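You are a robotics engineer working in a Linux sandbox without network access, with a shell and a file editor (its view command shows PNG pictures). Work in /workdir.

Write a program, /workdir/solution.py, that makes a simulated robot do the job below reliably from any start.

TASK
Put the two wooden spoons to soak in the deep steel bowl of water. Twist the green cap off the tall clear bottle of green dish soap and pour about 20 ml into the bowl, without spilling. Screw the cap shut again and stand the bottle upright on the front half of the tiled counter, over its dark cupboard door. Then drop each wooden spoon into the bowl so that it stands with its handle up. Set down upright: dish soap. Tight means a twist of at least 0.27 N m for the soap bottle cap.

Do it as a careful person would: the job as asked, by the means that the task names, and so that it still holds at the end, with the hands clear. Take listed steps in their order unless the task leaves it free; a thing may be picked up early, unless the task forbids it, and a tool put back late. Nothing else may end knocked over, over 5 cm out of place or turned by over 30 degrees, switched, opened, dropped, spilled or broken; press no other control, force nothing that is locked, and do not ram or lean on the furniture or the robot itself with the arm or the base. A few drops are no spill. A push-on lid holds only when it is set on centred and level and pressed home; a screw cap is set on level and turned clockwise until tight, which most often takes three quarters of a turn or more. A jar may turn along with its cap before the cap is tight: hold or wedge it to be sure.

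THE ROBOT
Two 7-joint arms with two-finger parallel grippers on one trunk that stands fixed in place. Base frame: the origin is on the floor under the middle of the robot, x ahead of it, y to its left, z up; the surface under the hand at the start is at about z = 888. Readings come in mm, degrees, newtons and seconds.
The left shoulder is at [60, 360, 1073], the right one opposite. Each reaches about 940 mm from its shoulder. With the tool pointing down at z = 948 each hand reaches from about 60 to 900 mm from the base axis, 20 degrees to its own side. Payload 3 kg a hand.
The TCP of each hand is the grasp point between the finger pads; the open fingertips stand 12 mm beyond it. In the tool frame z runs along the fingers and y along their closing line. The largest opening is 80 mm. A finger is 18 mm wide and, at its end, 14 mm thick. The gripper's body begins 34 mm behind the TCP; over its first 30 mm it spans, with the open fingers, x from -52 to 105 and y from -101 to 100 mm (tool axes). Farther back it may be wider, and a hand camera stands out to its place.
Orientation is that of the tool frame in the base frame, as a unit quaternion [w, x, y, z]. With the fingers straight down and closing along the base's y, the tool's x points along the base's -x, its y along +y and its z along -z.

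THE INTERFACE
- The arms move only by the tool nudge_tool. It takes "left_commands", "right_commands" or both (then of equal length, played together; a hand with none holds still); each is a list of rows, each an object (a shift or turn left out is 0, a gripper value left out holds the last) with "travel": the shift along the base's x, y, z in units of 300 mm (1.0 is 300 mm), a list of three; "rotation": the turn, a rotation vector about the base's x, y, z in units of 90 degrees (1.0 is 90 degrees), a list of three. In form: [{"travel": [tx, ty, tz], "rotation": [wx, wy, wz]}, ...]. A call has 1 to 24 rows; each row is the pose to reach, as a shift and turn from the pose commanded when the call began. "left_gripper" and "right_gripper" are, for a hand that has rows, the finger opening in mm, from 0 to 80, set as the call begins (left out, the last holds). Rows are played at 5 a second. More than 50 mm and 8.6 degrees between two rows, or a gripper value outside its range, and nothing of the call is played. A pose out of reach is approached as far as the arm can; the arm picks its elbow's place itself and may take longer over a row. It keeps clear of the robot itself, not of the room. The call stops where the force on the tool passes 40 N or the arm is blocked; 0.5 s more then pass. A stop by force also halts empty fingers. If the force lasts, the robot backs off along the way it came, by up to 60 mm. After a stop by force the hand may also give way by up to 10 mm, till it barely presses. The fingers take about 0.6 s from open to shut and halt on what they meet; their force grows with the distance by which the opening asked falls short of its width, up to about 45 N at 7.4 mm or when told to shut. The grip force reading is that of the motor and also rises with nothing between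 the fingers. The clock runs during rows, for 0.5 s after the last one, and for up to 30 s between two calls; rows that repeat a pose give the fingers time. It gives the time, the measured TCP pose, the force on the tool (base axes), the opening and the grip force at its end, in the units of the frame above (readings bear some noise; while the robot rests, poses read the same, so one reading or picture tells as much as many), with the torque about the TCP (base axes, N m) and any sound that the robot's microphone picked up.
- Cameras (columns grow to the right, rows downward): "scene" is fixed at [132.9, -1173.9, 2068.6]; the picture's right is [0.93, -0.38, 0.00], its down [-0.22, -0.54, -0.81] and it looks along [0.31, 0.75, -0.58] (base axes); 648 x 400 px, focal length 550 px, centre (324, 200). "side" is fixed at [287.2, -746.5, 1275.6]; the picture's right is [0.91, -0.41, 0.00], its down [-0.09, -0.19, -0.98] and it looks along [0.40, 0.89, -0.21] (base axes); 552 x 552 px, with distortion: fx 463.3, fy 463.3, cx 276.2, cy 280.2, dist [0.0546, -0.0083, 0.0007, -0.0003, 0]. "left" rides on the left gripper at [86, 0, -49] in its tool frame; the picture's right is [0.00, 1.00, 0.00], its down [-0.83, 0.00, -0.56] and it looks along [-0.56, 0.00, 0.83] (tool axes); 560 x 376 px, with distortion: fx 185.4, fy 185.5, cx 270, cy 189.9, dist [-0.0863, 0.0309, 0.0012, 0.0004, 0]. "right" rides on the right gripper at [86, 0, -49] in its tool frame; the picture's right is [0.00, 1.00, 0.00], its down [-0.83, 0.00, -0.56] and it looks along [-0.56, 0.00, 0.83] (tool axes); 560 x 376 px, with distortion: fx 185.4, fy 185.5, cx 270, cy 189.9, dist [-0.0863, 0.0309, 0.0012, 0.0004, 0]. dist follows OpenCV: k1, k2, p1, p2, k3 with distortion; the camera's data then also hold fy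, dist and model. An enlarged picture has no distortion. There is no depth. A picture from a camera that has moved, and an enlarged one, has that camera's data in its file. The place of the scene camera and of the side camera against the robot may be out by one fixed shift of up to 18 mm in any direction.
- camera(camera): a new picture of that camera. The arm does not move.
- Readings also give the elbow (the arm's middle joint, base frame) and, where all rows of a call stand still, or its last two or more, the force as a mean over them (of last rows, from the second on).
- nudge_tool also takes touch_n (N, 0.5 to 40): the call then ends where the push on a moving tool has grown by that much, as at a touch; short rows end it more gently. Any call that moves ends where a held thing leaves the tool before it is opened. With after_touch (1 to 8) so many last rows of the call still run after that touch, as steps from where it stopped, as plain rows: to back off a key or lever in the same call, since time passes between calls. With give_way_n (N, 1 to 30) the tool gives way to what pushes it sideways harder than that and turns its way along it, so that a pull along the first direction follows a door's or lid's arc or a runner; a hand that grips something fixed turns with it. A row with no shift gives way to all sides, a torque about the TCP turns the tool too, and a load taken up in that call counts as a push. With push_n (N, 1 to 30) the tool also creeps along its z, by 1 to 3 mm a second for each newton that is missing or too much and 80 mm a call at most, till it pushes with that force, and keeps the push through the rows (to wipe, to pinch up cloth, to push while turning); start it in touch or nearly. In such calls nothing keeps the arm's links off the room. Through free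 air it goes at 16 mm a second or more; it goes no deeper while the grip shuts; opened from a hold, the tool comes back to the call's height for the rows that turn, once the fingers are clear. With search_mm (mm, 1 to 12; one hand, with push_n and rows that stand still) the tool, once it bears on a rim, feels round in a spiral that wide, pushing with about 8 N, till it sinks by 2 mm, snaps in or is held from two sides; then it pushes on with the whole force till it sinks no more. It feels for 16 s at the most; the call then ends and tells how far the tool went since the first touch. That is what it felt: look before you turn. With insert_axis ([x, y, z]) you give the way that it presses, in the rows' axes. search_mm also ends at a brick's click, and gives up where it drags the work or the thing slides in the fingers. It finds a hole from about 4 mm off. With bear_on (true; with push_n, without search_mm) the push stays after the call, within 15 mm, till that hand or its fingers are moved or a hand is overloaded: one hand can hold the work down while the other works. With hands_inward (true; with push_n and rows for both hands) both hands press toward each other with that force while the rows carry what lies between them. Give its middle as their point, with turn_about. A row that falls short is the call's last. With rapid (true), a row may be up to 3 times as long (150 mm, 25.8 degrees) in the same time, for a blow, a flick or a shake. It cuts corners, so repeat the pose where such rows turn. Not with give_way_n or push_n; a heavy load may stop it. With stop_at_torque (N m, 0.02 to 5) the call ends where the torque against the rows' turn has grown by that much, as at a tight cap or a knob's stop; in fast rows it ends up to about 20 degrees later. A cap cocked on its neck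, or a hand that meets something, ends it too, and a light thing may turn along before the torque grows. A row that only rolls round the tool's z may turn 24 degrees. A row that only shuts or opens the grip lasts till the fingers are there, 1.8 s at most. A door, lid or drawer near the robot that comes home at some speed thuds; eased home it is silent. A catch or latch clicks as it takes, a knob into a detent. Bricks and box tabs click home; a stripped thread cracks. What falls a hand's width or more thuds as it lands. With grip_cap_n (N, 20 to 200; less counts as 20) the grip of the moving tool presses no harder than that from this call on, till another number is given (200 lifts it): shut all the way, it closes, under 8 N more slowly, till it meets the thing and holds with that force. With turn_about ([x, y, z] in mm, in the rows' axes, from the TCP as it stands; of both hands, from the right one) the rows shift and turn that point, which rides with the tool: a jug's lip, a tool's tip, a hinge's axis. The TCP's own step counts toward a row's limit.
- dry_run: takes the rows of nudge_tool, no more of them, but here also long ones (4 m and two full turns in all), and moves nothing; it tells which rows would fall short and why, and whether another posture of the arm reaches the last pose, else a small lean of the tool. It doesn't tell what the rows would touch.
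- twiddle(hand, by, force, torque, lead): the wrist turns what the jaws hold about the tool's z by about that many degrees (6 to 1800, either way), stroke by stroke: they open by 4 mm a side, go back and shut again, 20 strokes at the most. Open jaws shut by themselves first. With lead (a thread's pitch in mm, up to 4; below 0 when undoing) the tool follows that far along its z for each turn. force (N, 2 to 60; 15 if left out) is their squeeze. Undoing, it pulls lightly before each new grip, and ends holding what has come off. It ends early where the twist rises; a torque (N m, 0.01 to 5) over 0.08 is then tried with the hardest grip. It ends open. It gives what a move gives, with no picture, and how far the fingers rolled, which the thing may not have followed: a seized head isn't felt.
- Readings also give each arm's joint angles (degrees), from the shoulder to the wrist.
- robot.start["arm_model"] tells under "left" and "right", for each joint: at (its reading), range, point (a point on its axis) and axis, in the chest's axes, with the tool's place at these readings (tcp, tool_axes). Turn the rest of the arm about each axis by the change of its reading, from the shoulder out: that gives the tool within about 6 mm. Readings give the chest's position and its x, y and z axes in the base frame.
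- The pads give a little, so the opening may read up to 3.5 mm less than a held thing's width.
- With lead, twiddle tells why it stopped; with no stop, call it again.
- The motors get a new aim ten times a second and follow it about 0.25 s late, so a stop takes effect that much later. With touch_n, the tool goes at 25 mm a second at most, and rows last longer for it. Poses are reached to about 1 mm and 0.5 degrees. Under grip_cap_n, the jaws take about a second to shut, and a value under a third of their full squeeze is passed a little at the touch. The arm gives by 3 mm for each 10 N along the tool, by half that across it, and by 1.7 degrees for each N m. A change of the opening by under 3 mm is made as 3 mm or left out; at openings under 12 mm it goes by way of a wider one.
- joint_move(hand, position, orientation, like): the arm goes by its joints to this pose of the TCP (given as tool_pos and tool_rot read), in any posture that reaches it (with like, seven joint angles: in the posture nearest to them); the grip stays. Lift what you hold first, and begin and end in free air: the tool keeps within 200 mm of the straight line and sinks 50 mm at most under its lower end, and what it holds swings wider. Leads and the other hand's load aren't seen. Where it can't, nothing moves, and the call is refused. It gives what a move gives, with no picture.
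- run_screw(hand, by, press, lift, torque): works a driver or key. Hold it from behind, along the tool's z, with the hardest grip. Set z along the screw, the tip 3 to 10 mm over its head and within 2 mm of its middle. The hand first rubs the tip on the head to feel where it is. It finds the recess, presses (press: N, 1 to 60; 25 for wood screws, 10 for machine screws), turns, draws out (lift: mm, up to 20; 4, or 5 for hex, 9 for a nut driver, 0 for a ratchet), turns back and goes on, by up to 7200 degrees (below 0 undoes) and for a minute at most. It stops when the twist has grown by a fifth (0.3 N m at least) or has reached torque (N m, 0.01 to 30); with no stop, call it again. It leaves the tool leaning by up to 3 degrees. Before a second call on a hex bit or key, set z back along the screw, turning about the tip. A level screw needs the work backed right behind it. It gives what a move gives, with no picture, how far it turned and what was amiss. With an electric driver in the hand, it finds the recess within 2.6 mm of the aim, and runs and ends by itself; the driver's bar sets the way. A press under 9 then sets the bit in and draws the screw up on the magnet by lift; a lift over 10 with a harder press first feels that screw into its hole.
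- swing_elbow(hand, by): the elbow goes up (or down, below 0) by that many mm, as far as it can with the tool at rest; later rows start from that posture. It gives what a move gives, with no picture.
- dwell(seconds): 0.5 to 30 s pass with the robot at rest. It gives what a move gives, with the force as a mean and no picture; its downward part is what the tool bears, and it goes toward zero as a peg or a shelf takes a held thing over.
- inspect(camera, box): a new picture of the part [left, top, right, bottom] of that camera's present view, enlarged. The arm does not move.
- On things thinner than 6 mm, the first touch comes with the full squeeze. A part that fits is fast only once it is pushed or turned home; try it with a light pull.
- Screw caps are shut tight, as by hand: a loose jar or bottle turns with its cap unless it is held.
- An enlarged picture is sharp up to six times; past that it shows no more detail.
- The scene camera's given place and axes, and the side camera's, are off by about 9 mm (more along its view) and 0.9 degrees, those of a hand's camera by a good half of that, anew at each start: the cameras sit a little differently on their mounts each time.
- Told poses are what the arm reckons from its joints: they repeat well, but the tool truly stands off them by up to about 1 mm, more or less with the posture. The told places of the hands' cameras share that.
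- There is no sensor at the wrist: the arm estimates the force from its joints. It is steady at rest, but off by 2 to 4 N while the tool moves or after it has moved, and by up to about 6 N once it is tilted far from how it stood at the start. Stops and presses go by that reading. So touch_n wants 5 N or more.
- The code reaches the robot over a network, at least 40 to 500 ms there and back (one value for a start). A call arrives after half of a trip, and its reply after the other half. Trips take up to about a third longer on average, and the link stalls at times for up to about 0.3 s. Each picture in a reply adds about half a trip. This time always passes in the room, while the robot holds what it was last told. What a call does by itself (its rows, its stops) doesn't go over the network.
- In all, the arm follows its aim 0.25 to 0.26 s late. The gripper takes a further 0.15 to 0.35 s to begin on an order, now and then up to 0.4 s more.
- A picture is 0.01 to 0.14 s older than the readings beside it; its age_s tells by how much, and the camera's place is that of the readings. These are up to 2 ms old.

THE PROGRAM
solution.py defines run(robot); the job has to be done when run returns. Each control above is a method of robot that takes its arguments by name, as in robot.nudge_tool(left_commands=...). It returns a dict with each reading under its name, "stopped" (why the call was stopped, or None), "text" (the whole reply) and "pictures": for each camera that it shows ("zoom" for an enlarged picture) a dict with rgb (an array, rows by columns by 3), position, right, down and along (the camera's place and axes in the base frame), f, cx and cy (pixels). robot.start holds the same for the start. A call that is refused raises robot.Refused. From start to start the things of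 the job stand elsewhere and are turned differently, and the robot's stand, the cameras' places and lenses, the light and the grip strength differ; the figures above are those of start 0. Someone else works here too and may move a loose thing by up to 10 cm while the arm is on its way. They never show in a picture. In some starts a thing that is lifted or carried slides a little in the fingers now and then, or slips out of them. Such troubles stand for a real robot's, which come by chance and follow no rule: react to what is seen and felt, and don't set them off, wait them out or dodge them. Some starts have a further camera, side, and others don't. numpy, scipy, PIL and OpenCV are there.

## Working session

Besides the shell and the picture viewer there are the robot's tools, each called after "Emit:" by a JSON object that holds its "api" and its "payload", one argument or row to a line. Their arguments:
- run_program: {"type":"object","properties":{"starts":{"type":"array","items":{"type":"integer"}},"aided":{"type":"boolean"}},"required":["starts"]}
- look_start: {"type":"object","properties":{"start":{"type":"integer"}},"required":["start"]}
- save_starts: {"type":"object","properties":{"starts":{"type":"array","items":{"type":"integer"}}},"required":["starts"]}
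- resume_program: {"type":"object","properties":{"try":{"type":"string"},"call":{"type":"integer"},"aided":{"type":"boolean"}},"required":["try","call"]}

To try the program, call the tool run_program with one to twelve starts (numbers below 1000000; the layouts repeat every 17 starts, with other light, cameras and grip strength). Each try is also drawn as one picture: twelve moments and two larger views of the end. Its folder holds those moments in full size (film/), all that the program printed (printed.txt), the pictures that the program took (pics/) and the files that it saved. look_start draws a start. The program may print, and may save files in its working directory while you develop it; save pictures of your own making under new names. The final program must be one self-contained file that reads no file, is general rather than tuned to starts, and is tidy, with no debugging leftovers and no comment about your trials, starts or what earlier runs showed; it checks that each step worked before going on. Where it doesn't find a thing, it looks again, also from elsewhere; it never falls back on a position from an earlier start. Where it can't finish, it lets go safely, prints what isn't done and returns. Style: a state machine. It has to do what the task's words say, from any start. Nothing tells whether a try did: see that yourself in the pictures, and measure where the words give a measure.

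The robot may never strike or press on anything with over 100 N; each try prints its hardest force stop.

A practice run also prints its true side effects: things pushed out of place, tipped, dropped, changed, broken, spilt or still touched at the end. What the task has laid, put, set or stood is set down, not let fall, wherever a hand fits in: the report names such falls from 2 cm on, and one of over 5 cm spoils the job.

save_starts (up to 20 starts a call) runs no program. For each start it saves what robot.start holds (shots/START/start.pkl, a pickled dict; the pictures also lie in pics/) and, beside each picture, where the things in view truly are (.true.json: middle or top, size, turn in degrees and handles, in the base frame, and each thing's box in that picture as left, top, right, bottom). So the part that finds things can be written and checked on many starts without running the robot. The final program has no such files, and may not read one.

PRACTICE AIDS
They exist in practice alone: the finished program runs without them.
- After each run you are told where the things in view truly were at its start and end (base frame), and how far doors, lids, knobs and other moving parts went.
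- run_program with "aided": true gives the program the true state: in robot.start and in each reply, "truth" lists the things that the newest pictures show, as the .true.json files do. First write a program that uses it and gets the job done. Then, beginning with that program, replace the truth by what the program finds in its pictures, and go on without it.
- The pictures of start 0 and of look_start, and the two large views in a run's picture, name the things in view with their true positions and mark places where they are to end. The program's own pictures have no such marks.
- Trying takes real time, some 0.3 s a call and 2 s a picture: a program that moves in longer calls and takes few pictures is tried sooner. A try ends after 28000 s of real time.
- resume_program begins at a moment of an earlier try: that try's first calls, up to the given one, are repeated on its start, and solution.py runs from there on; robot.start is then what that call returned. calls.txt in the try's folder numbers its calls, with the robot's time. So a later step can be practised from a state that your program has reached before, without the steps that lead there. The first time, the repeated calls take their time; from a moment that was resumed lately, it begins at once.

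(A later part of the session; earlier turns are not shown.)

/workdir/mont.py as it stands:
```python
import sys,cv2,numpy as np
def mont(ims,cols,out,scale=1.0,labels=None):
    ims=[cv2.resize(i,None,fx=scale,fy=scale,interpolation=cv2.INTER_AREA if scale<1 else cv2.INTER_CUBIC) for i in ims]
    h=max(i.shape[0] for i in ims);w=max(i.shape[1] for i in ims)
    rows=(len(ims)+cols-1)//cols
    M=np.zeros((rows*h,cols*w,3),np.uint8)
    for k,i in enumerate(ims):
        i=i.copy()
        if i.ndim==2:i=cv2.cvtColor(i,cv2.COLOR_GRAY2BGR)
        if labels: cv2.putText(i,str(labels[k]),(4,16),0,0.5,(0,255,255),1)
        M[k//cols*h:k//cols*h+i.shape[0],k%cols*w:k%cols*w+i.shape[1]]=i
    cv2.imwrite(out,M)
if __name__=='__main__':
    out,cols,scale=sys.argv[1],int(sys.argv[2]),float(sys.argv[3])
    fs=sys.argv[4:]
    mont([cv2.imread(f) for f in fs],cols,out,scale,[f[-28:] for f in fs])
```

View /workdir/v/m1.png

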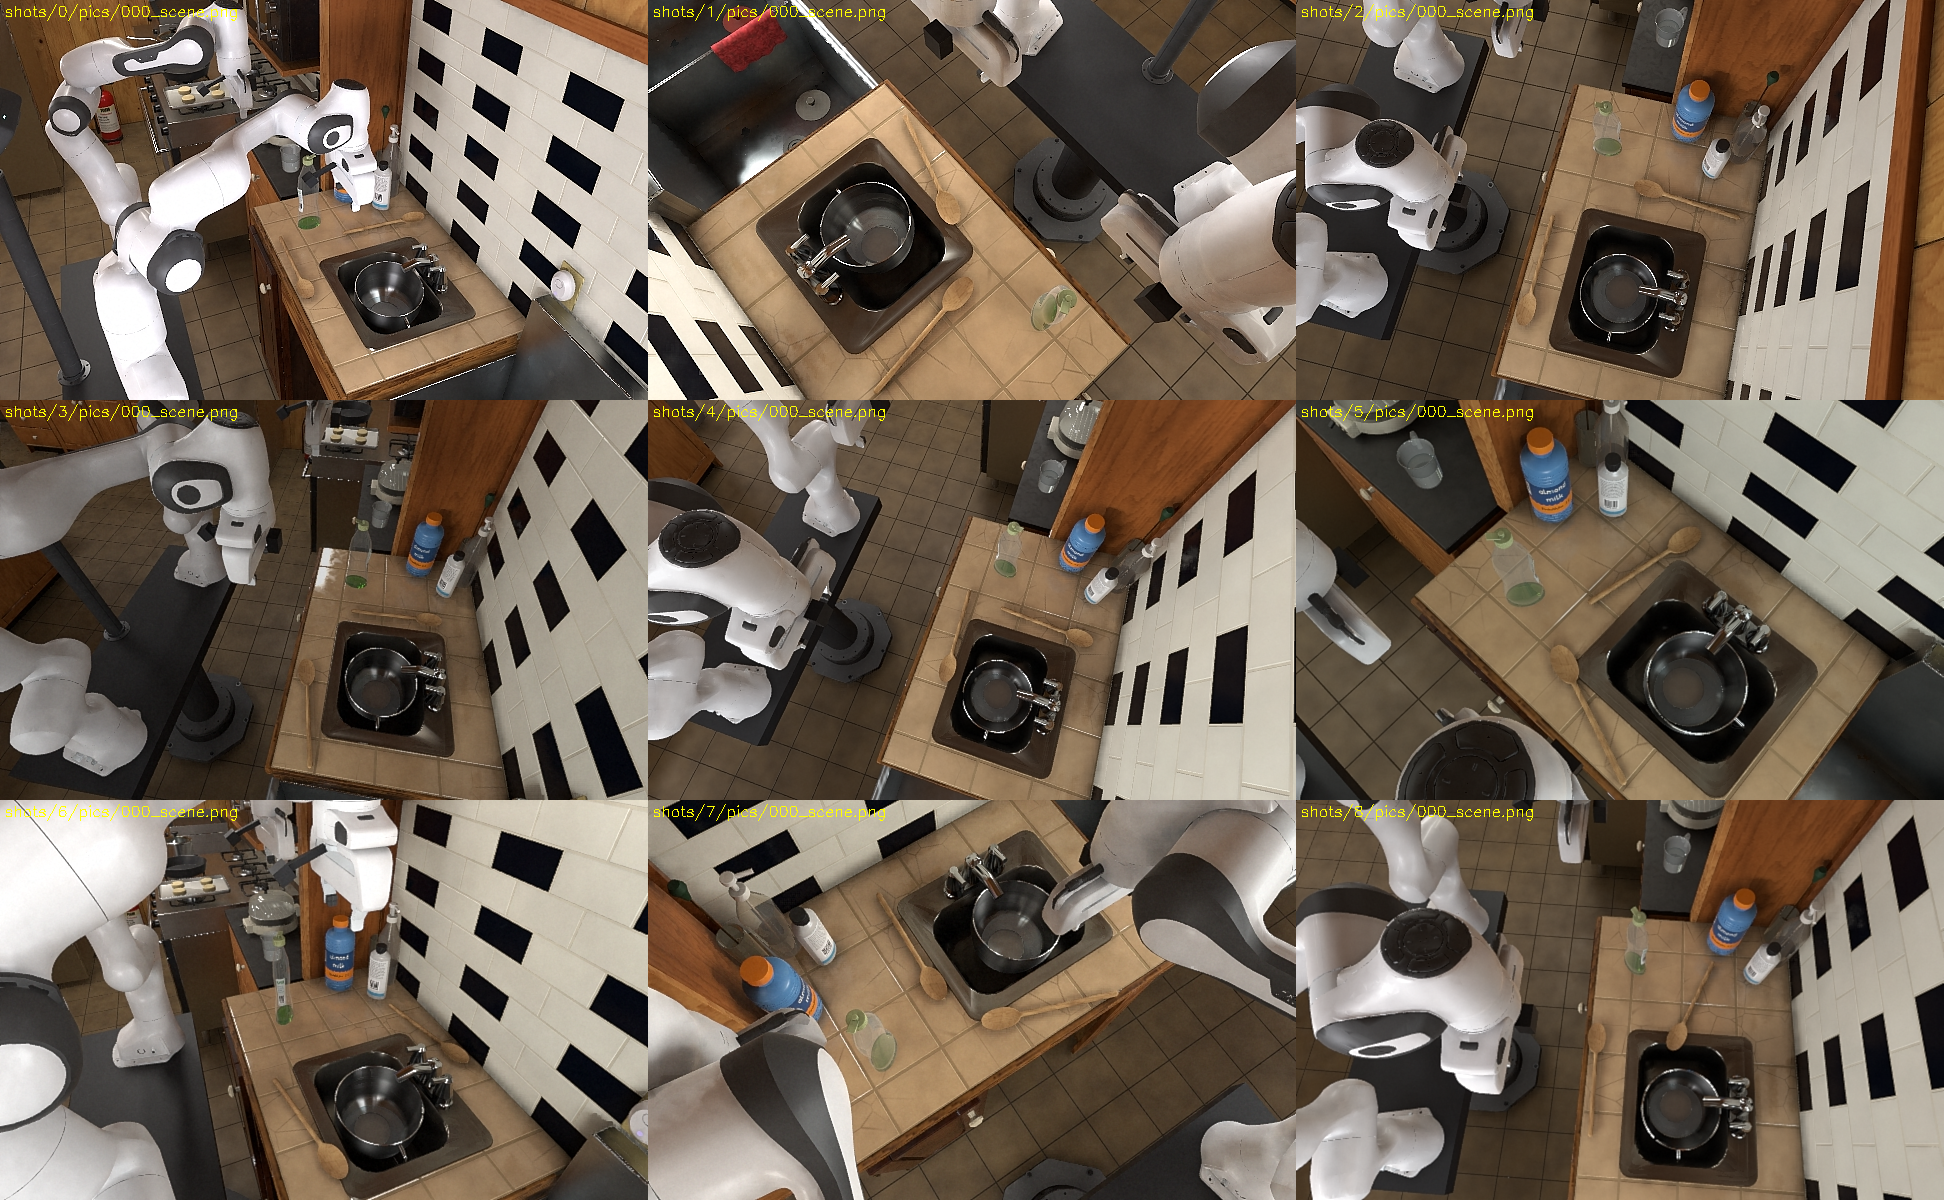

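View /workdir/v/m2.png

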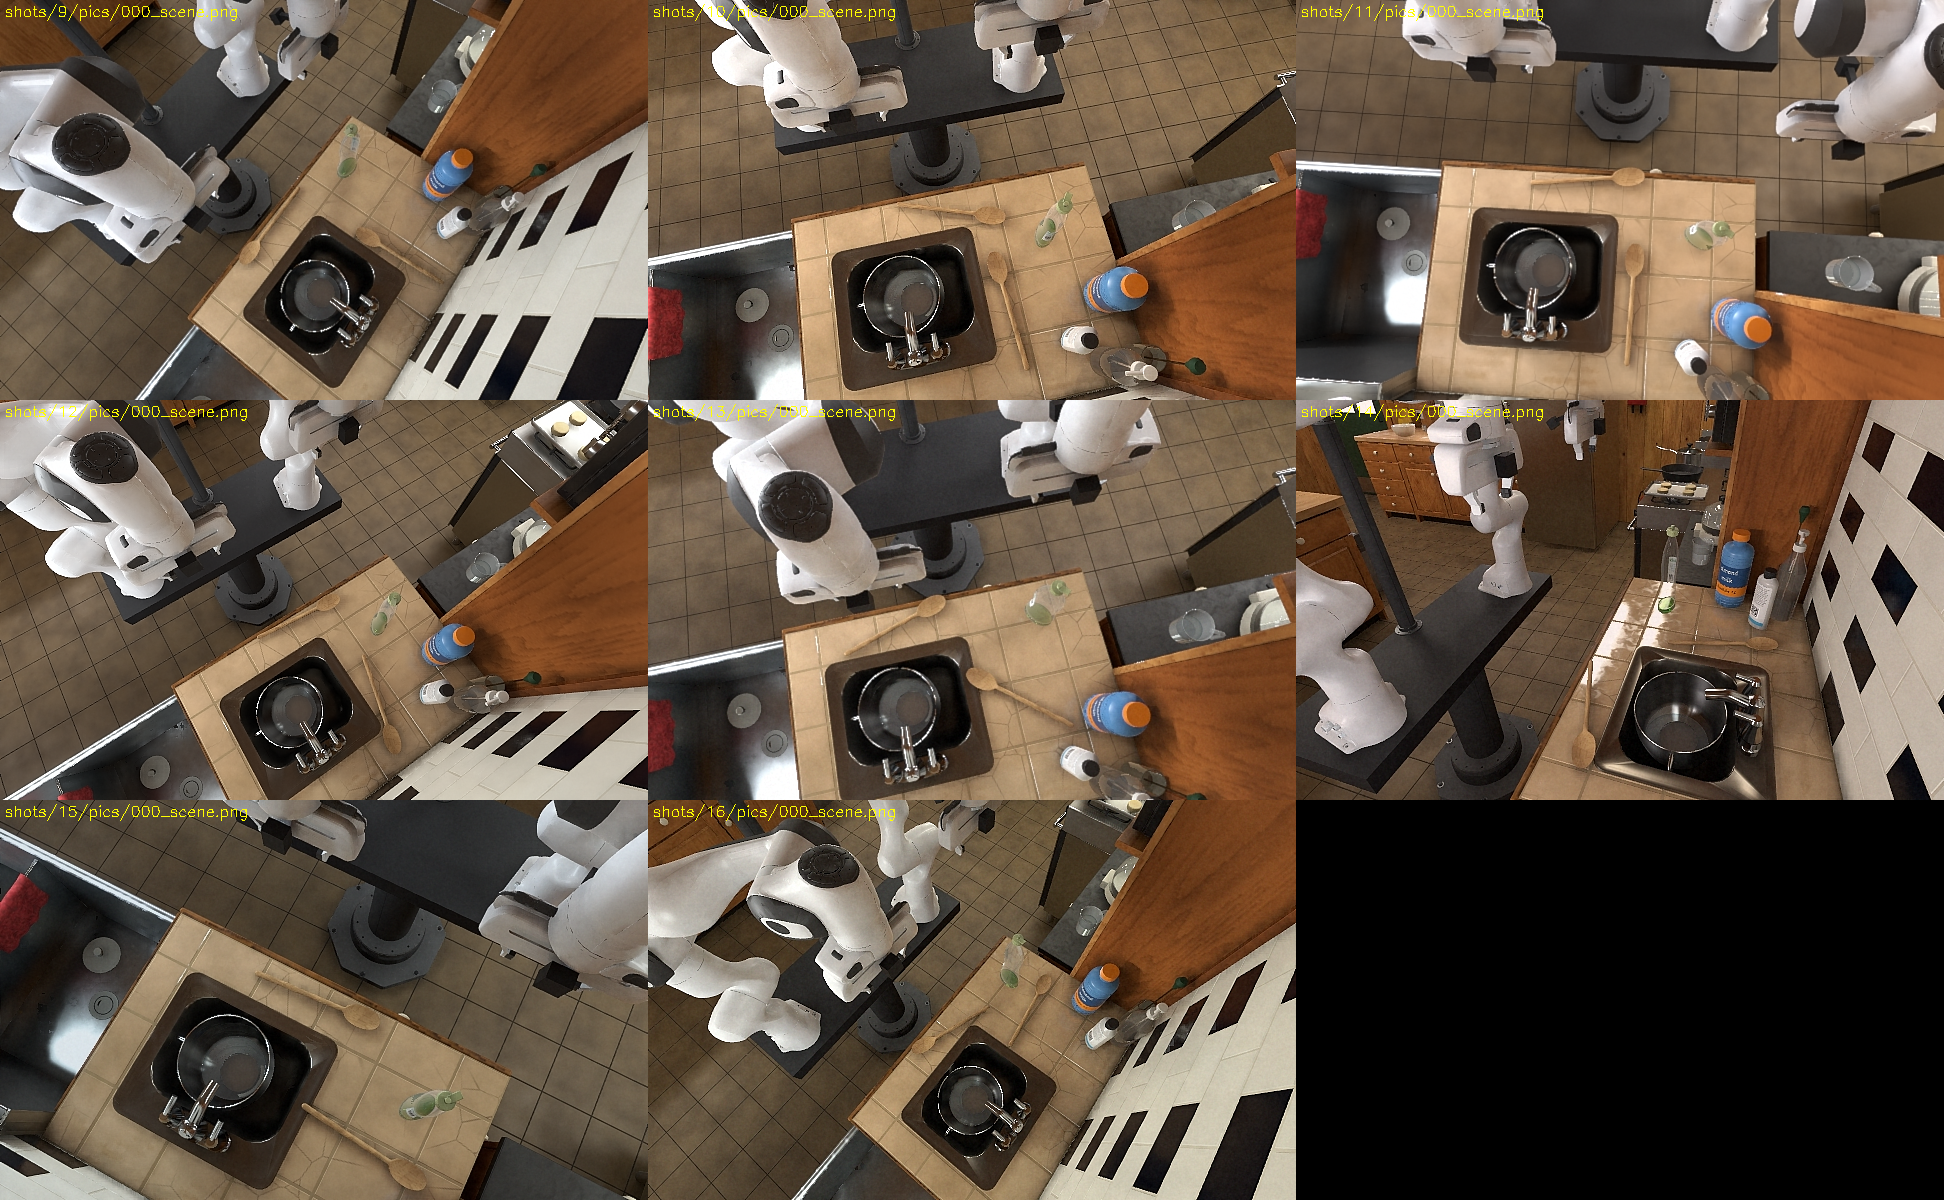

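```bash
cd /workdir; python3 mont.py v/m1.png 3 1 shots/{1,3,6,8,12,15}/pics/000_side.png;python3 mont.py v/m2.png 3 1 shots/{1,3,6,8,12,15}/pics/000_right.png  shots/{1,3,6,8,12,15}/pics/000_left.png; for s in 1 3 6 8 12 15; do cat shots/$s/pics/000_side.json; echo; done
```

```text
{"position": [416.1, -1060.6, 1518.8], "right": [0.9856, -0.1689, 0.0], "down": [-0.0618, -0.3607, -0.9306], "along": [0.1572, 0.9173, -0.3659], "f": 737.6, "cx": 276.2, "cy": 280.2, "fy": 737.5, "dist": [0.0546, -0.0083, 0.0007, -0.0003, 0], "model": "radial", "age_s": 0.091}
{"position": [129.9, 1102.3, 1333.6], "right": [-0.912, -0.4102, 0.0], "down": [-0.0878, 0.1952, -0.9768], "along": [0.4007, -0.8909, -0.2141], "f": 737.6, "cx": 276.2, "cy": 280.2, "fy": 737.5, "dist": [0.0546, -0.0083, 0.0007, -0.0003, 0], "model": "radial", "age_s": 0.085}
{"position": [117.0, 1045.7, 1556.0], "right": [-0.9624, -0.2718, 0.0], "down": [-0.1126, 0.3988, -0.9101], "along": [0.2474, -0.8759, -0.4144], "f": 737.6, "cx": 276.2, "cy": 280.2, "fy": 737.5, "dist": [0.0546, -0.0083, 0.0007, -0.0003, 0], "model": "radial", "age_s": 0.044}
{"position": [558.4, -910.8, 1305.7], "right": [0.9957, -0.0923, 0.0], "down": [-0.0229, -0.2467, -0.9688], "along": [0.0894, 0.9647, -0.2478], "f": 515.9, "cx": 276.2, "cy": 280.2, "fy": 515.8, "dist": [0.0546, -0.0083, 0.0007, -0.0003, 0], "model": "radial", "age_s": 0.097}
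{"position": [555.9, -713.9, 1444.8], "right": [0.9934, -0.1146, 0.0], "down": [-0.0476, -0.4127, -0.9096], "along": [0.1043, 0.9036, -0.4154], "f": 508.3, "cx": 276.2, "cy": 280.2, "fy": 508.3, "dist": [0.0546, -0.0083, 0.0007, -0.0003, 0], "model": "radial", "age_s": 0.022}
{"position": [89.0, -1365.7, 1737.9], "right": [0.9222, -0.3866, 0.0], "down": [-0.1434, -0.3419, -0.9287], "along": [0.3591, 0.8565, -0.3708], "f": 737.6, "cx": 276.2, "cy": 280.2, "fy": 737.5, "dist": [0.0546, -0.0083, 0.0007, -0.0003, 0], "model": "radial", "age_s": 0.072}
```

View /workdir/v/m1.png

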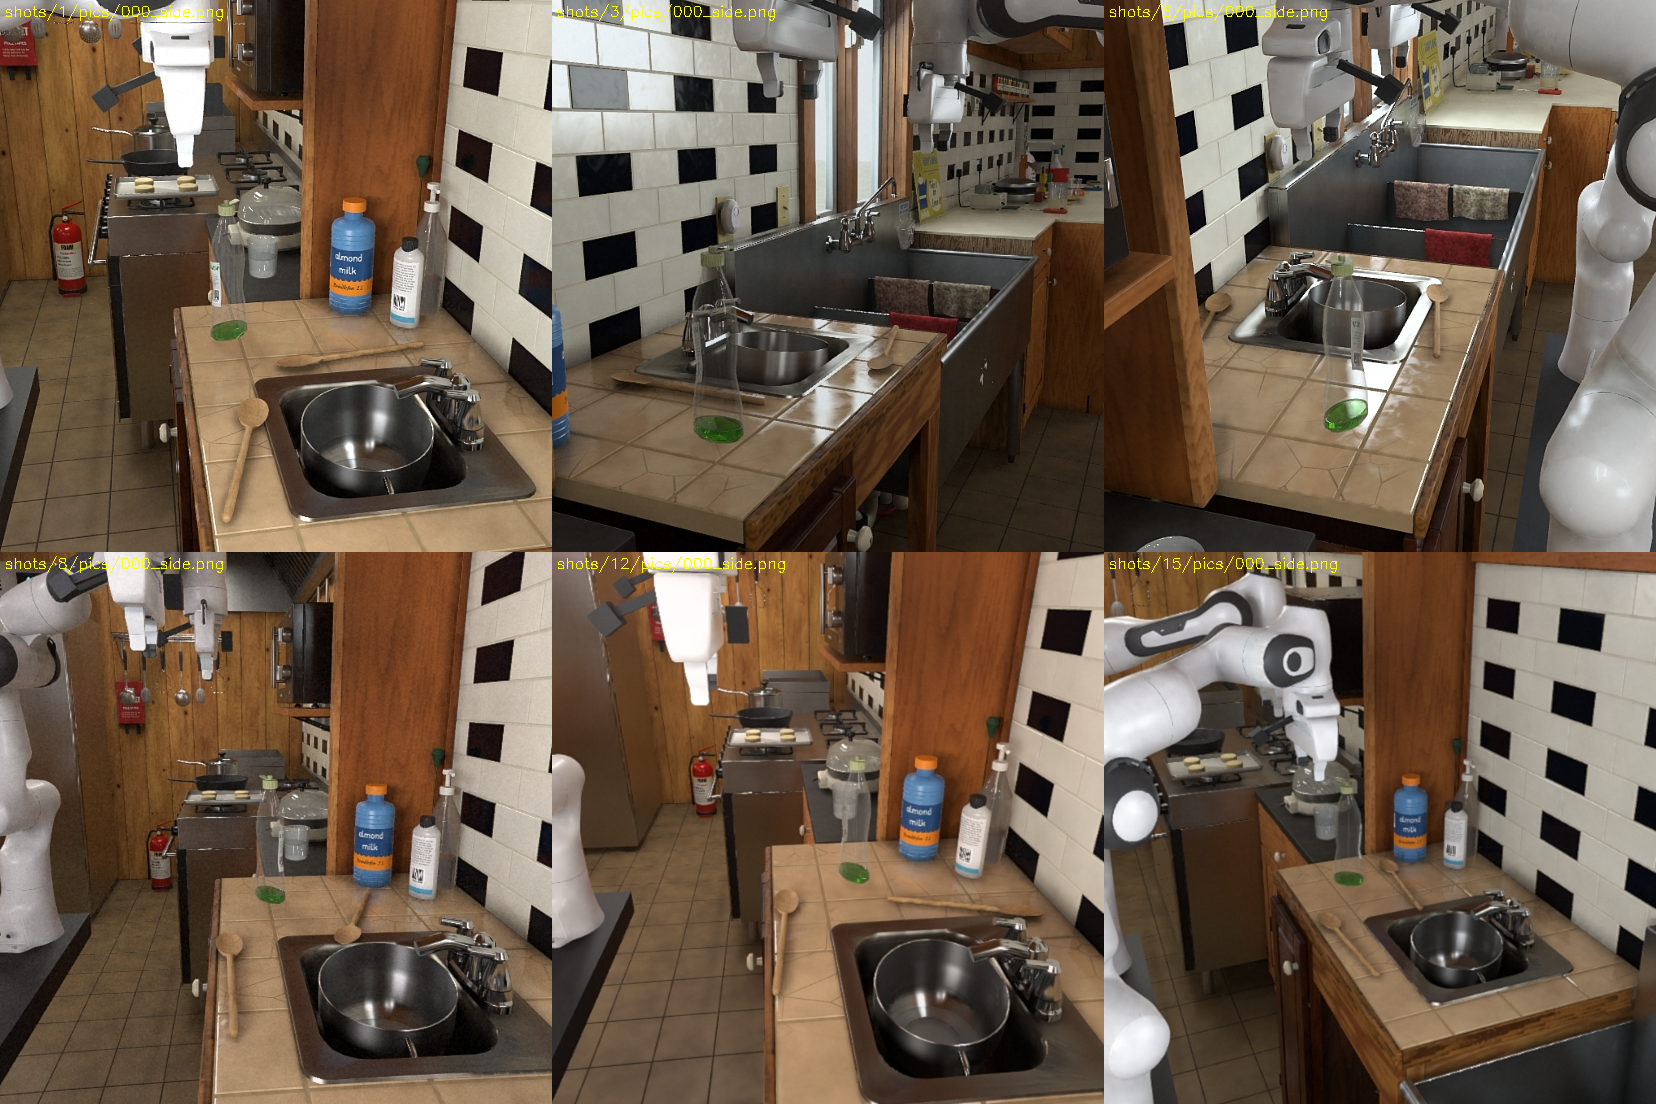

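View /workdir/v/m2.png

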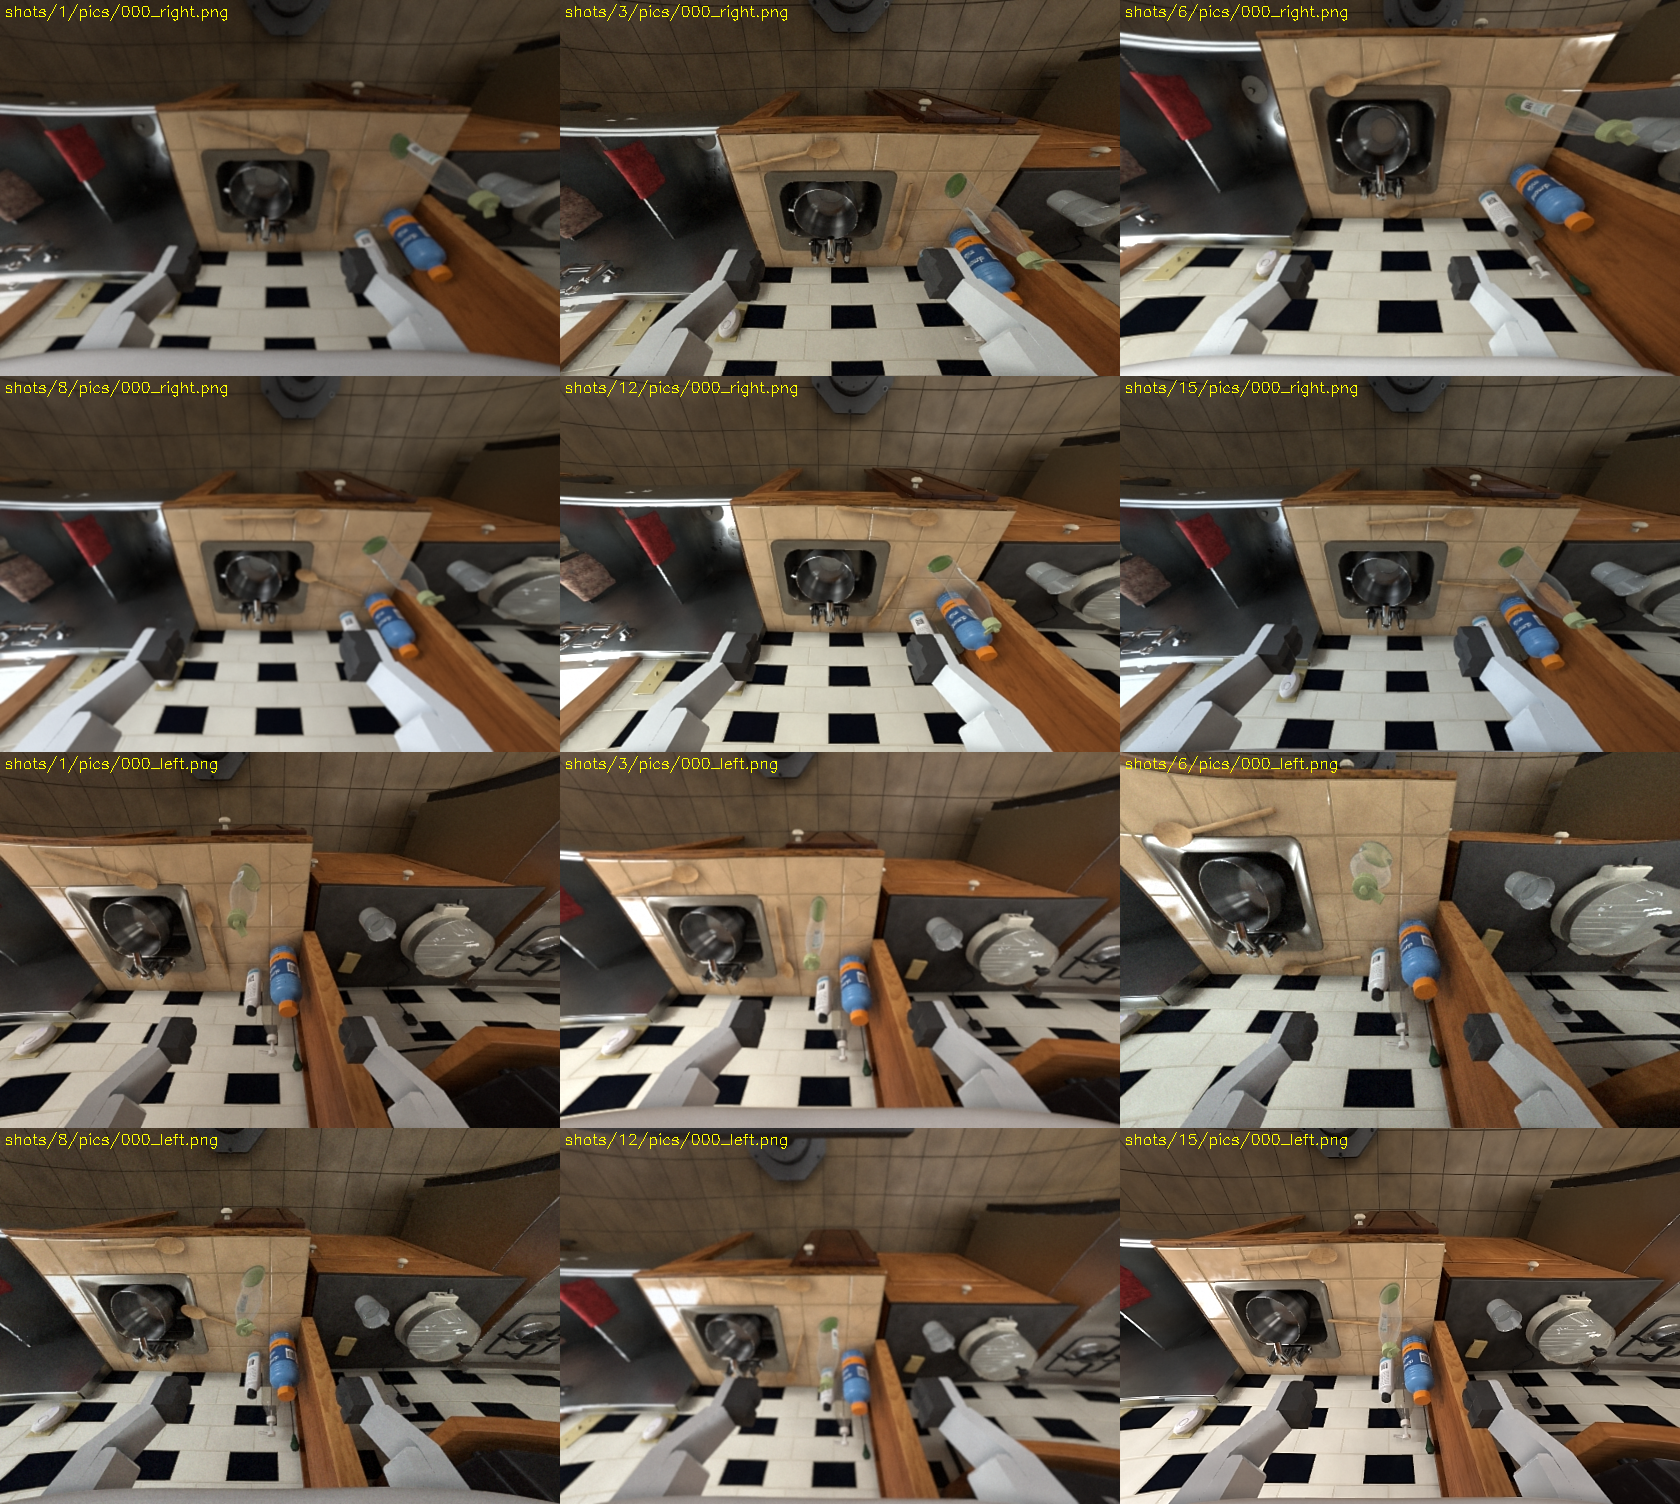

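```bash
cd /workdir; mkdir -p dev; cat > dev/lib0.py <<'E'
import numpy as np, cv2, time, pickle
from scipy.spatial.transform import Rotation as Rot
np.set_printoptions(precision=2,suppress=True,linewidth=200)
def qR(q): return Rot.from_quat([q[1],q[2],q[3],q[0]]).as_matrix()
def Rq(R):
    q=Rot.from_matrix(R).as_quat(); return [float(q[3]),float(q[0]),float(q[1]),float(q[2])]
def rv(v): return Rot.from_rotvec(np.radians(v)).as_matrix()
def logR(R): return np.degrees(Rot.from_matrix(R).as_rotvec())
DOWN=np.diag([-1.,1,-1])
def down(yaw=0): return rv([0,0,yaw])@DOWN
def level(az,pitch=0):
    return rv([0,0,az])@rv([0,-90+pitch,0])@DOWN
class Rb:
    def __init__(s,robot):
        s.r=robot; s.last=robot.start; s.n=0
    def pose(s,h): return np.array(s.last[h+'_tool_pos']),qR(s.last[h+'_tool_rot'])
    def call(s,name,**k):
        t=time.time()
        r=getattr(s.r,name)(**k)
        if 'left_tool_pos' in r: s.last=r
        if r.get('stopped'): print('   STOP',name,r['stopped'])
        return r
    def rep(s,h,tag=''):
        r=s.last
        print(tag,h,'t',r['clock'],'p',r[h+'_tool_pos'],'F',r[h+'_ft_force'],'T',r[h+'_wrist_torque'],'w',r[h+'_grip_width'],r[h+'_finger_force'],'q',r[h+'_joint angles'])
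    def move(s,h,p=None,R=None,grip=None,step=40,astep=8,hold=0,**k):
        p0,R0=s.pose(h)
        p=p0 if p is None else np.array(p,float); R=R0 if R is None else R
        d=p-p0; w=logR(R@R0.T)
        n=max(1,int(np.ceil(max(np.linalg.norm(d)/step,np.linalg.norm(w)/astep))))
        if n+hold>24:
            f=20/n
            r=s.move(h,p0+d*f,rv(w*f)@R0,grip,step*1.02,astep*1.02,**k)
            if r['stopped']: return r
            return s.move(h,p,R,grip,step,astep,hold,**k)
        rows=[{'travel':list(map(float,d*i/n/300)),'rotation':list(map(float,w*i/n/90))} for i in list(range(1,n+1))+[n]*hold]
        a={h+'_commands':rows}
        if grip is not None: a[h+'_gripper']=grip
        return s.call('nudge_tool',**a,**k)
    def grip(s,h,w,n=4,**k):
        return s.call('nudge_tool',**{h+'_commands':[{}]*n,h+'_gripper':w},**k)
    def save(s,pic,name):
        cv2.imwrite(name+'.png',pic['rgb'][:,:,::-1]); pickle.dump((pic,{k:v for k,v in s.last.items() if k!='pictures'}),open(name+'.pkl','wb'))
    def cam(s,c,name=None):
        p=s.call('camera',camera=c)['pictures'][c]
        if name: s.save(p,name)
        return p
    def zoom(s,c,box,name=None):
        r=s.call('inspect',camera=c,box=[int(round(b)) for b in box]); p=r['pictures']['zoom']
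        if name: s.save(p,name)
        return p
def proj(pic,P):
    P=np.atleast_2d(P)-pic['position']
    z=P@pic['along']; x=P@pic['right']/z; y=P@pic['down']/z
    if 'dist' in pic:
        k1,k2,p1,p2,k3=pic['dist']; r2=x*x+y*y; g=1+k1*r2+k2*r2*r2+k3*r2**3
        x,y=x*g+2*p1*x*y+p2*(r2+2*x*x),y*g+p1*(r2+2*y*y)+2*p2*x*y
    return np.stack([pic['f']*x+pic['cx'],pic.get('fy',pic['f'])*y+pic['cy']],-1)
def boxof(pic,P,m=4):
    u=proj(pic,P); return [*(u.min(0)-m),*(u.max(0)+m)]
def tr(reply,name): return [t for t in reply['truth'] if t['name']==name]
E
cat > dev/e1.py <<'E'
def run(robot):
    b=Rb(robot); st=robot.start
    print(st['truth'])
    B=np.array(tr(st,'dish soap bottle')[0]['centre']); B[2]=888
    for c in ('side','scene'):
        pic=st['pictures'][c]
        z=b.zoom(c,boxof(pic,[B+[-50,0,-10],B+[50,0,290],B+[0,50,0],B+[0,-50,290]]),'z_'+c)
        print({k:(v if k!='rgb' else v.shape) for k,v in z.items()})
    z=b.zoom('side',boxof(st['pictures']['side'],[B+[-30,0,235],B+[30,0,295]]),'z_cap')
    z=b.zoom('side',boxof(st['pictures']['side'],[B+[-50,0,-15],B+[50,0,50]]),'z_foot')
    t=time.time()
    r=b.move('left',B+[-40,0,400],down(0)); print(r['text'],list(r['pictures']),list(r),time.time()-t)
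    pic=b.cam('left','l0')
    r=b.call('inspect',camera='left',box=[200,100,340,240]); print(r['text']); z=r['pictures']['zoom']; print({k:(v if k!='rgb' else v.shape) for k,v in z.items()}); print({k:(v if k!='rgb' else v.shape) for k,v in pic.items()})
    b.zoom('left',boxof(pic,[B+[-35,-35,270],B+[35,35,250]]),'z_top')
    r=b.call('inspect',camera='left',box=[0,0,560,376]); z=r['pictures']['zoom']; b.save(z,'z_full'); print({k:(v if k!='rgb' else v.shape) for k,v in z.items()})
    r=b.move('right',[480,-100,1150],level(60,-10)); b.rep('right')
    pic=b.cam('right','r0')
    b.zoom('right',boxof(pic,[B+[-50,0,-10],B+[50,0,290],B+[0,50,0],B+[0,-50,290]]),'z_r')
    b.zoom('right',boxof(pic,[B+[-50,0,-15],B+[50,0,50]]),'z_rfoot')
    b.zoom('right',boxof(pic,[B+[-30,0,235],B+[30,0,295]]),'z_rcap')
E
cat dev/lib0.py dev/e1.py > solution.py
```

```text
(no output)
```

Emit:
{"api": "run_program", "payload": {
  "starts": [0],
  "aided": true
}}

```text
start 0: the program crashed; ended at 8 s after 12 calls; force stops 0; side effects: none; picture: runs/002_start0/film.png
truly, at the start (base frame, mm): dish soap bottle middle [631.0, 208.0, 1019.0], turned 1.0 degrees; mixer bowl middle [738.0, -188.0, 835.0], turned -90.0 degrees; tiled counter top [630.0, 200.0, 888.0], turned -90.0 degrees; wooden spoon middle [514.0, 32.0, 896.0], turned -91.0 degrees; wooden spoon middle [867.0, 113.0, 896.0], turned -3.0 degrees; soap bottle cap middle [631.0, 208.0, 1148.0], turned 1.0 degrees
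truly, at the end (base frame, mm): dish soap bottle middle [631.0, 208.0, 1019.0], turned 1.0 degrees; mixer bowl middle [738.0, -188.0, 835.0], turned -90.0 degrees; tiled counter top [630.0, 200.0, 888.0], turned -90.0 degrees; wooden spoon middle [514.0, 32.0, 896.0], turned -91.0 degrees; wooden spoon middle [867.0, 113.0, 896.0], turned -3.0 degrees; soap bottle cap middle [631.0, 208.0, 1148.0], turned 1.0 degrees; bottle cap middle [818.0, 318.0, 1118.0], turned -90.0 degrees; almond milk bottle middle [818.0, 318.0, 1000.0], turned -90.0 degrees; hand soap pump middle [970.0, 273.0, 1157.0], slid to -0.0 (shut 0.0, open 13.0); hand gel bottle middle [905.0, 214.0, 980.0], turned -50.0 degrees; hand sink hot tap middle [879.0, -110.0, 947.0], turned to 0.0 degrees (shut 0.0, open 90.0)
truly, parts that move: hand soap pump slides from 0 (shut) to 13 (open) mm: -0 at the start, -0 to -0 on the way, -0 at the end; hand sink hot tap turns from 0 (shut) to 90 (open) degrees: 0 at the start, 0 to 0 on the way, 0 at the end
left joints allow a turn about the tool's z of: [220.0, -100.0]
chest position: [-0.2, -0.0, 1073.0]
chest axes: [[1.0, 0.0, 0.0003], [0.0, 1.0, 0.0], [-0.0003, 0.0, 1.0]] [] ['stopped', 'text', 'clock', 'left_tool_pos', 'left_tool_rot', 'left_ft_force', 'left_wrist_torque', 'left_grip_width', 'left_finger_force', 'left_joint angles', 'left_elbow', 'right_tool_pos', 'right_tool_rot', 'right_ft_force', 'right_wrist_torque', 'right_grip_width', 'right_finger_force', 'right_joint angles', 'right_elbow', "left joints allow a turn about the tool's z of", 'chest position', 'chest axes', 'truth', 'pictures'] 1.909559965133667
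2.61 times; it has an f, cx and cy of its own
{'position': array([ 505.7,  208.4, 1337.5]), 'right': array([ 0.,  1., -0.]), 'down': array([ 0.83, -0.  ,  0.56]), 'along': array([ 0.56, -0.  , -0.83]), 'f': 484.0, 'cx': 280.0, 'cy': 242.4, 'age_s': 0.021, 'rgb': (375, 560, 3)}
{'position': array([ 506.3,  208.2, 1337. ]), 'right': array([ 0.,  1., -0.]), 'down': array([ 0.83, -0.  ,  0.56]), 'along': array([ 0.56, -0.  , -0.83]), 'f': 185.4, 'cx': 270.0, 'cy': 189.9, 'fy': 185.5, 'dist': array([-0.09,  0.03,  0.  ,  0.  ,  0.  ]), 'model': 'radial', 'age_s': 0.044, 'rgb': (376, 560, 3)}
{'position': array([ 505.7,  208.5, 1337.4]), 'right': array([ 0.,  1., -0.]), 'down': array([0.83, 0.  , 0.56]), 'along': array([ 0.56, -0.  , -0.83]), 'f': 174.3, 'cx': 272.9, 'cy': 190.4, 'age_s': 0.025, 'rgb': (375, 560, 3)}
 right t 7.8 p [480.2, -99.8, 1150.8] F [0.5, -1.2, -3.7] T [0.23, -0.45, -0.27] w 79.9 0.0 q [22.3, -22.6, -2.9, 156.4, 134.8, 64.4, -149.8]
Traceback (most recent call last):
  File "solution.py", line 80, in run
    b.zoom('right',boxof(pic,[B+[-50,0,-10],B+[50,0,290],B+[0,50,0],B+[0,-50,290]]),'z_r')
    ~~~~~~^^^^^^^^^^^^^^^^^^^^^^^^^^^^^^^^^^^^^^^^^^^^^^^^^^^^^^^^^^^^^^^^^^^^^^^^^^^^^^^^
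  File "solution.py", line 49, in zoom
    r=s.call('inspect',camera=c,box=[int(round(b)) for b in box]); p=r['pictures']['zoom']
  File "solution.py", line 19, in call
    r=getattr(s.r,name)(**k)
Refused: -1229 is not a number from 0 to 376
```

```bash
cd /workdir; ls runs/002_start0 runs/002_start0/*/; cat runs/002_start0/calls.txt; cut -c1-400 runs/002_start0/printed.txt | head -40; d=runs/002_start0; python3 mont.py v/m1.png 4 0.9 $d/z_side.png $d/z_cap.png $d/z_foot.png $d/z_scene.png $d/l0.png $d/z_top.png $d/z_full.png $d/r0.png
```

```text
runs/002_start0:
calls.txt
film
film.png
l0.pkl
l0.png
pics
printed.txt
r0.pkl
r0.png
solution.py
z_cap.pkl
z_cap.png
z_foot.pkl
z_foot.png
z_full.pkl
z_full.png
z_scene.pkl
z_scene.png
z_side.pkl
z_side.png
z_top.pkl
z_top.png

runs/002_start0/film/:
00_0s.png
01_0s.png
02_0s.png
03_8s.png
04_8s.png
05_8s.png
06_8s.png
07_8s.png
08_8s.png
09_8s.png
10_8s.png
11_8s.png

runs/002_start0/pics/:
000_left.json
000_left.png
000_right.json
000_right.png
000_scene.json
000_scene.png
000_side.json
000_side.png
001_zoom.json
001_zoom.png
002_zoom.json
002_zoom.png
003_zoom.json
003_zoom.png
004_zoom.json
004_zoom.png
006_left.json
006_left.png
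007_zoom.json
007_zoom.png
008_zoom.json
008_zoom.png
009_zoom.json
009_zoom.png
012_right.json
012_right.png
1 0.1 s inspect
2 0.4 s inspect
3 0.6 s inspect
4 0.8 s inspect
5 2.5 s nudge_tool
6 2.7 s camera
7 2.9 s inspect
8 3.1 s inspect
9 3.4 s inspect
10 7.8 s nudge_tool
11 7.9 s camera
[{'name': 'dish soap bottle', 'centre': [631.0, 208.0, 1019.0], 'size': [82.0, 50.0, 262.0], 'yaw': 1.0, 'tilt': 0, 'foot_top_z': [888.0, 1150.0]}, {'name': 'mixer bowl', 'centre': [738.0, -188.0, 835.0], 'size': [237.0, 200.0, 150.0], 'yaw': -90.0, 'tilt': 8, 'foot_top_z': [742.0, 929.0], 'handles': [[737.0, -302.0, 845.0]]}, {'name': 'tiled counter', 'top': [630.0, 200.0, 888.0], 'size': [300.0,
{'position': array([ 287.2, -746.5, 1275.6]), 'right': array([ 0.91, -0.41,  0.  ]), 'down': array([-0.09, -0.19, -0.98]), 'along': array([ 0.4 ,  0.89, -0.21]), 'f': 1803.3, 'cx': 412.7, 'cy': 226.3, 'age_s': 0.044, 'rgb': (552, 552, 3)}
{'position': array([  132.9, -1173.9,  2068.6]), 'right': array([ 0.93, -0.38,  0.  ]), 'down': array([-0.22, -0.54, -0.81]), 'along': array([ 0.31,  0.75, -0.58]), 'f': 2469.6, 'cx': 402.7, 'cy': 224.7, 'age_s': 0.049, 'rgb': (400, 648, 3)}
clock: 2.5
left_tool_pos: [590.9, 208.4, 1289.0]
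left_tool_rot: [-0.001, 0.001, 1.0, 0.0]
left_ft_force: [0.6, 1.5, 0.7]
left_wrist_torque: [-0.1, 0.03, 0.12]
left_grip_width: 79.9
left_finger_force: 0.0
left_joint angles: [7.8, 0.9, 8.3, 85.2, -0.1, 94.0, 16.0]
left_elbow: [143.9, 337.0, 1388.0]
right_tool_pos: [579.6, -203.9, 1302.7]
right_tool_rot: [0.0, 0.001, 1.0, 0.0]
right_ft_force: [1.5, 0.8, -0.8]
right_wrist_torque: [-0.06, 0.26, 0.02]
right_grip_width: 79.9
right_finger_force: 0.0
right_joint angles: [11.1, -0.3, 5.6, 84.6, 0.0, 95.7, 16.8]
right_elbow: [138.1, -337.1, 1388.9]
left joints allow a turn about the tool's z of: [220.0, -100.0]
chest position: [-0.2, -0.0, 1073.0]
chest axes: [[1.0, 0.0, 0.0003], [0.0, 1.0, 0.0], [-0.0003, 0.0, 1.0]] [] ['stopped', 'text', 'clock', 'left_tool_pos', 'left_tool_rot', 'left_ft_force', 'left_wrist_torque', 'left_grip_width', 'left_finger_force', 'left_joint angles', 'left_elbow', 'right_tool_pos', 'right_tool_rot', 'right_ft_force', 'right_wrist_torque', 'right_grip_width', 'right_finger_force', 'right_joint angles', 'right_elb
2.61 times; it has an f, cx and cy of its own
{'position': array([ 505.7,  208.4, 1337.5]), 'right': array([ 0.,  1., -0.]), 'down': array([ 0.83, -0.  ,  0.56]), 'along': array([ 0.56, -0.  , -0.83]), 'f': 484.0, 'cx': 280.0, 'cy': 242.4, 'age_s': 0.021, 'rgb': (375, 560, 3)}
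{'position': array([ 506.3,  208.2, 1337. ]), 'right': array([ 0.,  1., -0.]), 'down': array([ 0.83, -0.  ,  0.56]), 'along': array([ 0.56, -0.  , -0.83]), 'f': 185.4, 'cx': 270.0, 'cy': 189.9, 'fy': 185.5, 'dist': array([-0.09,  0.03,  0.  ,  0.  ,  0.  ]), 'model': 'radial', 'age_s': 0.044, 'rgb': (376, 560, 3)}
{'position': array([ 505.7,  208.5, 1337.4]), 'right': array([ 0.,  1., -0.]), 'down': array([0.83, 0.  , 0.56]), 'along': array([ 0.56, -0.  , -0.83]), 'f': 174.3, 'cx': 272.9, 'cy': 190.4, 'age_s': 0.025, 'rgb': (375, 560, 3)}
 right t 7.8 p [480.2, -99.8, 1150.8] F [0.5, -1.2, -3.7] T [0.23, -0.45, -0.27] w 79.9 0.0 q [22.3, -22.6, -2.9, 156.4, 134.8, 64.4, -149.8]
Traceback (most recent call last):
  File "solution.py", line 80, in run
    b.zoom('right',boxof(pic,[B+[-50,0,-10],B+[50,0,290],B+[0,50,0],B+[0,-50,290]]),'z_r')
    ~~~~~~^^^^^^^^^^^^^^^^^^^^^^^^^^^^^^^^^^^^^^^^^^^^^^^^^^^^^^^^^^^^^^^^^^^^^^^^^^^^^^^^
  File "solution.py", line 49, in zoom
    r=s.call('inspect',camera=c,box=[int(round(b)) for b in box]); p=r['pictures']['zoom']
  File "solution.py", line 19, in call
    r=getattr(s.r,name)(**k)
```

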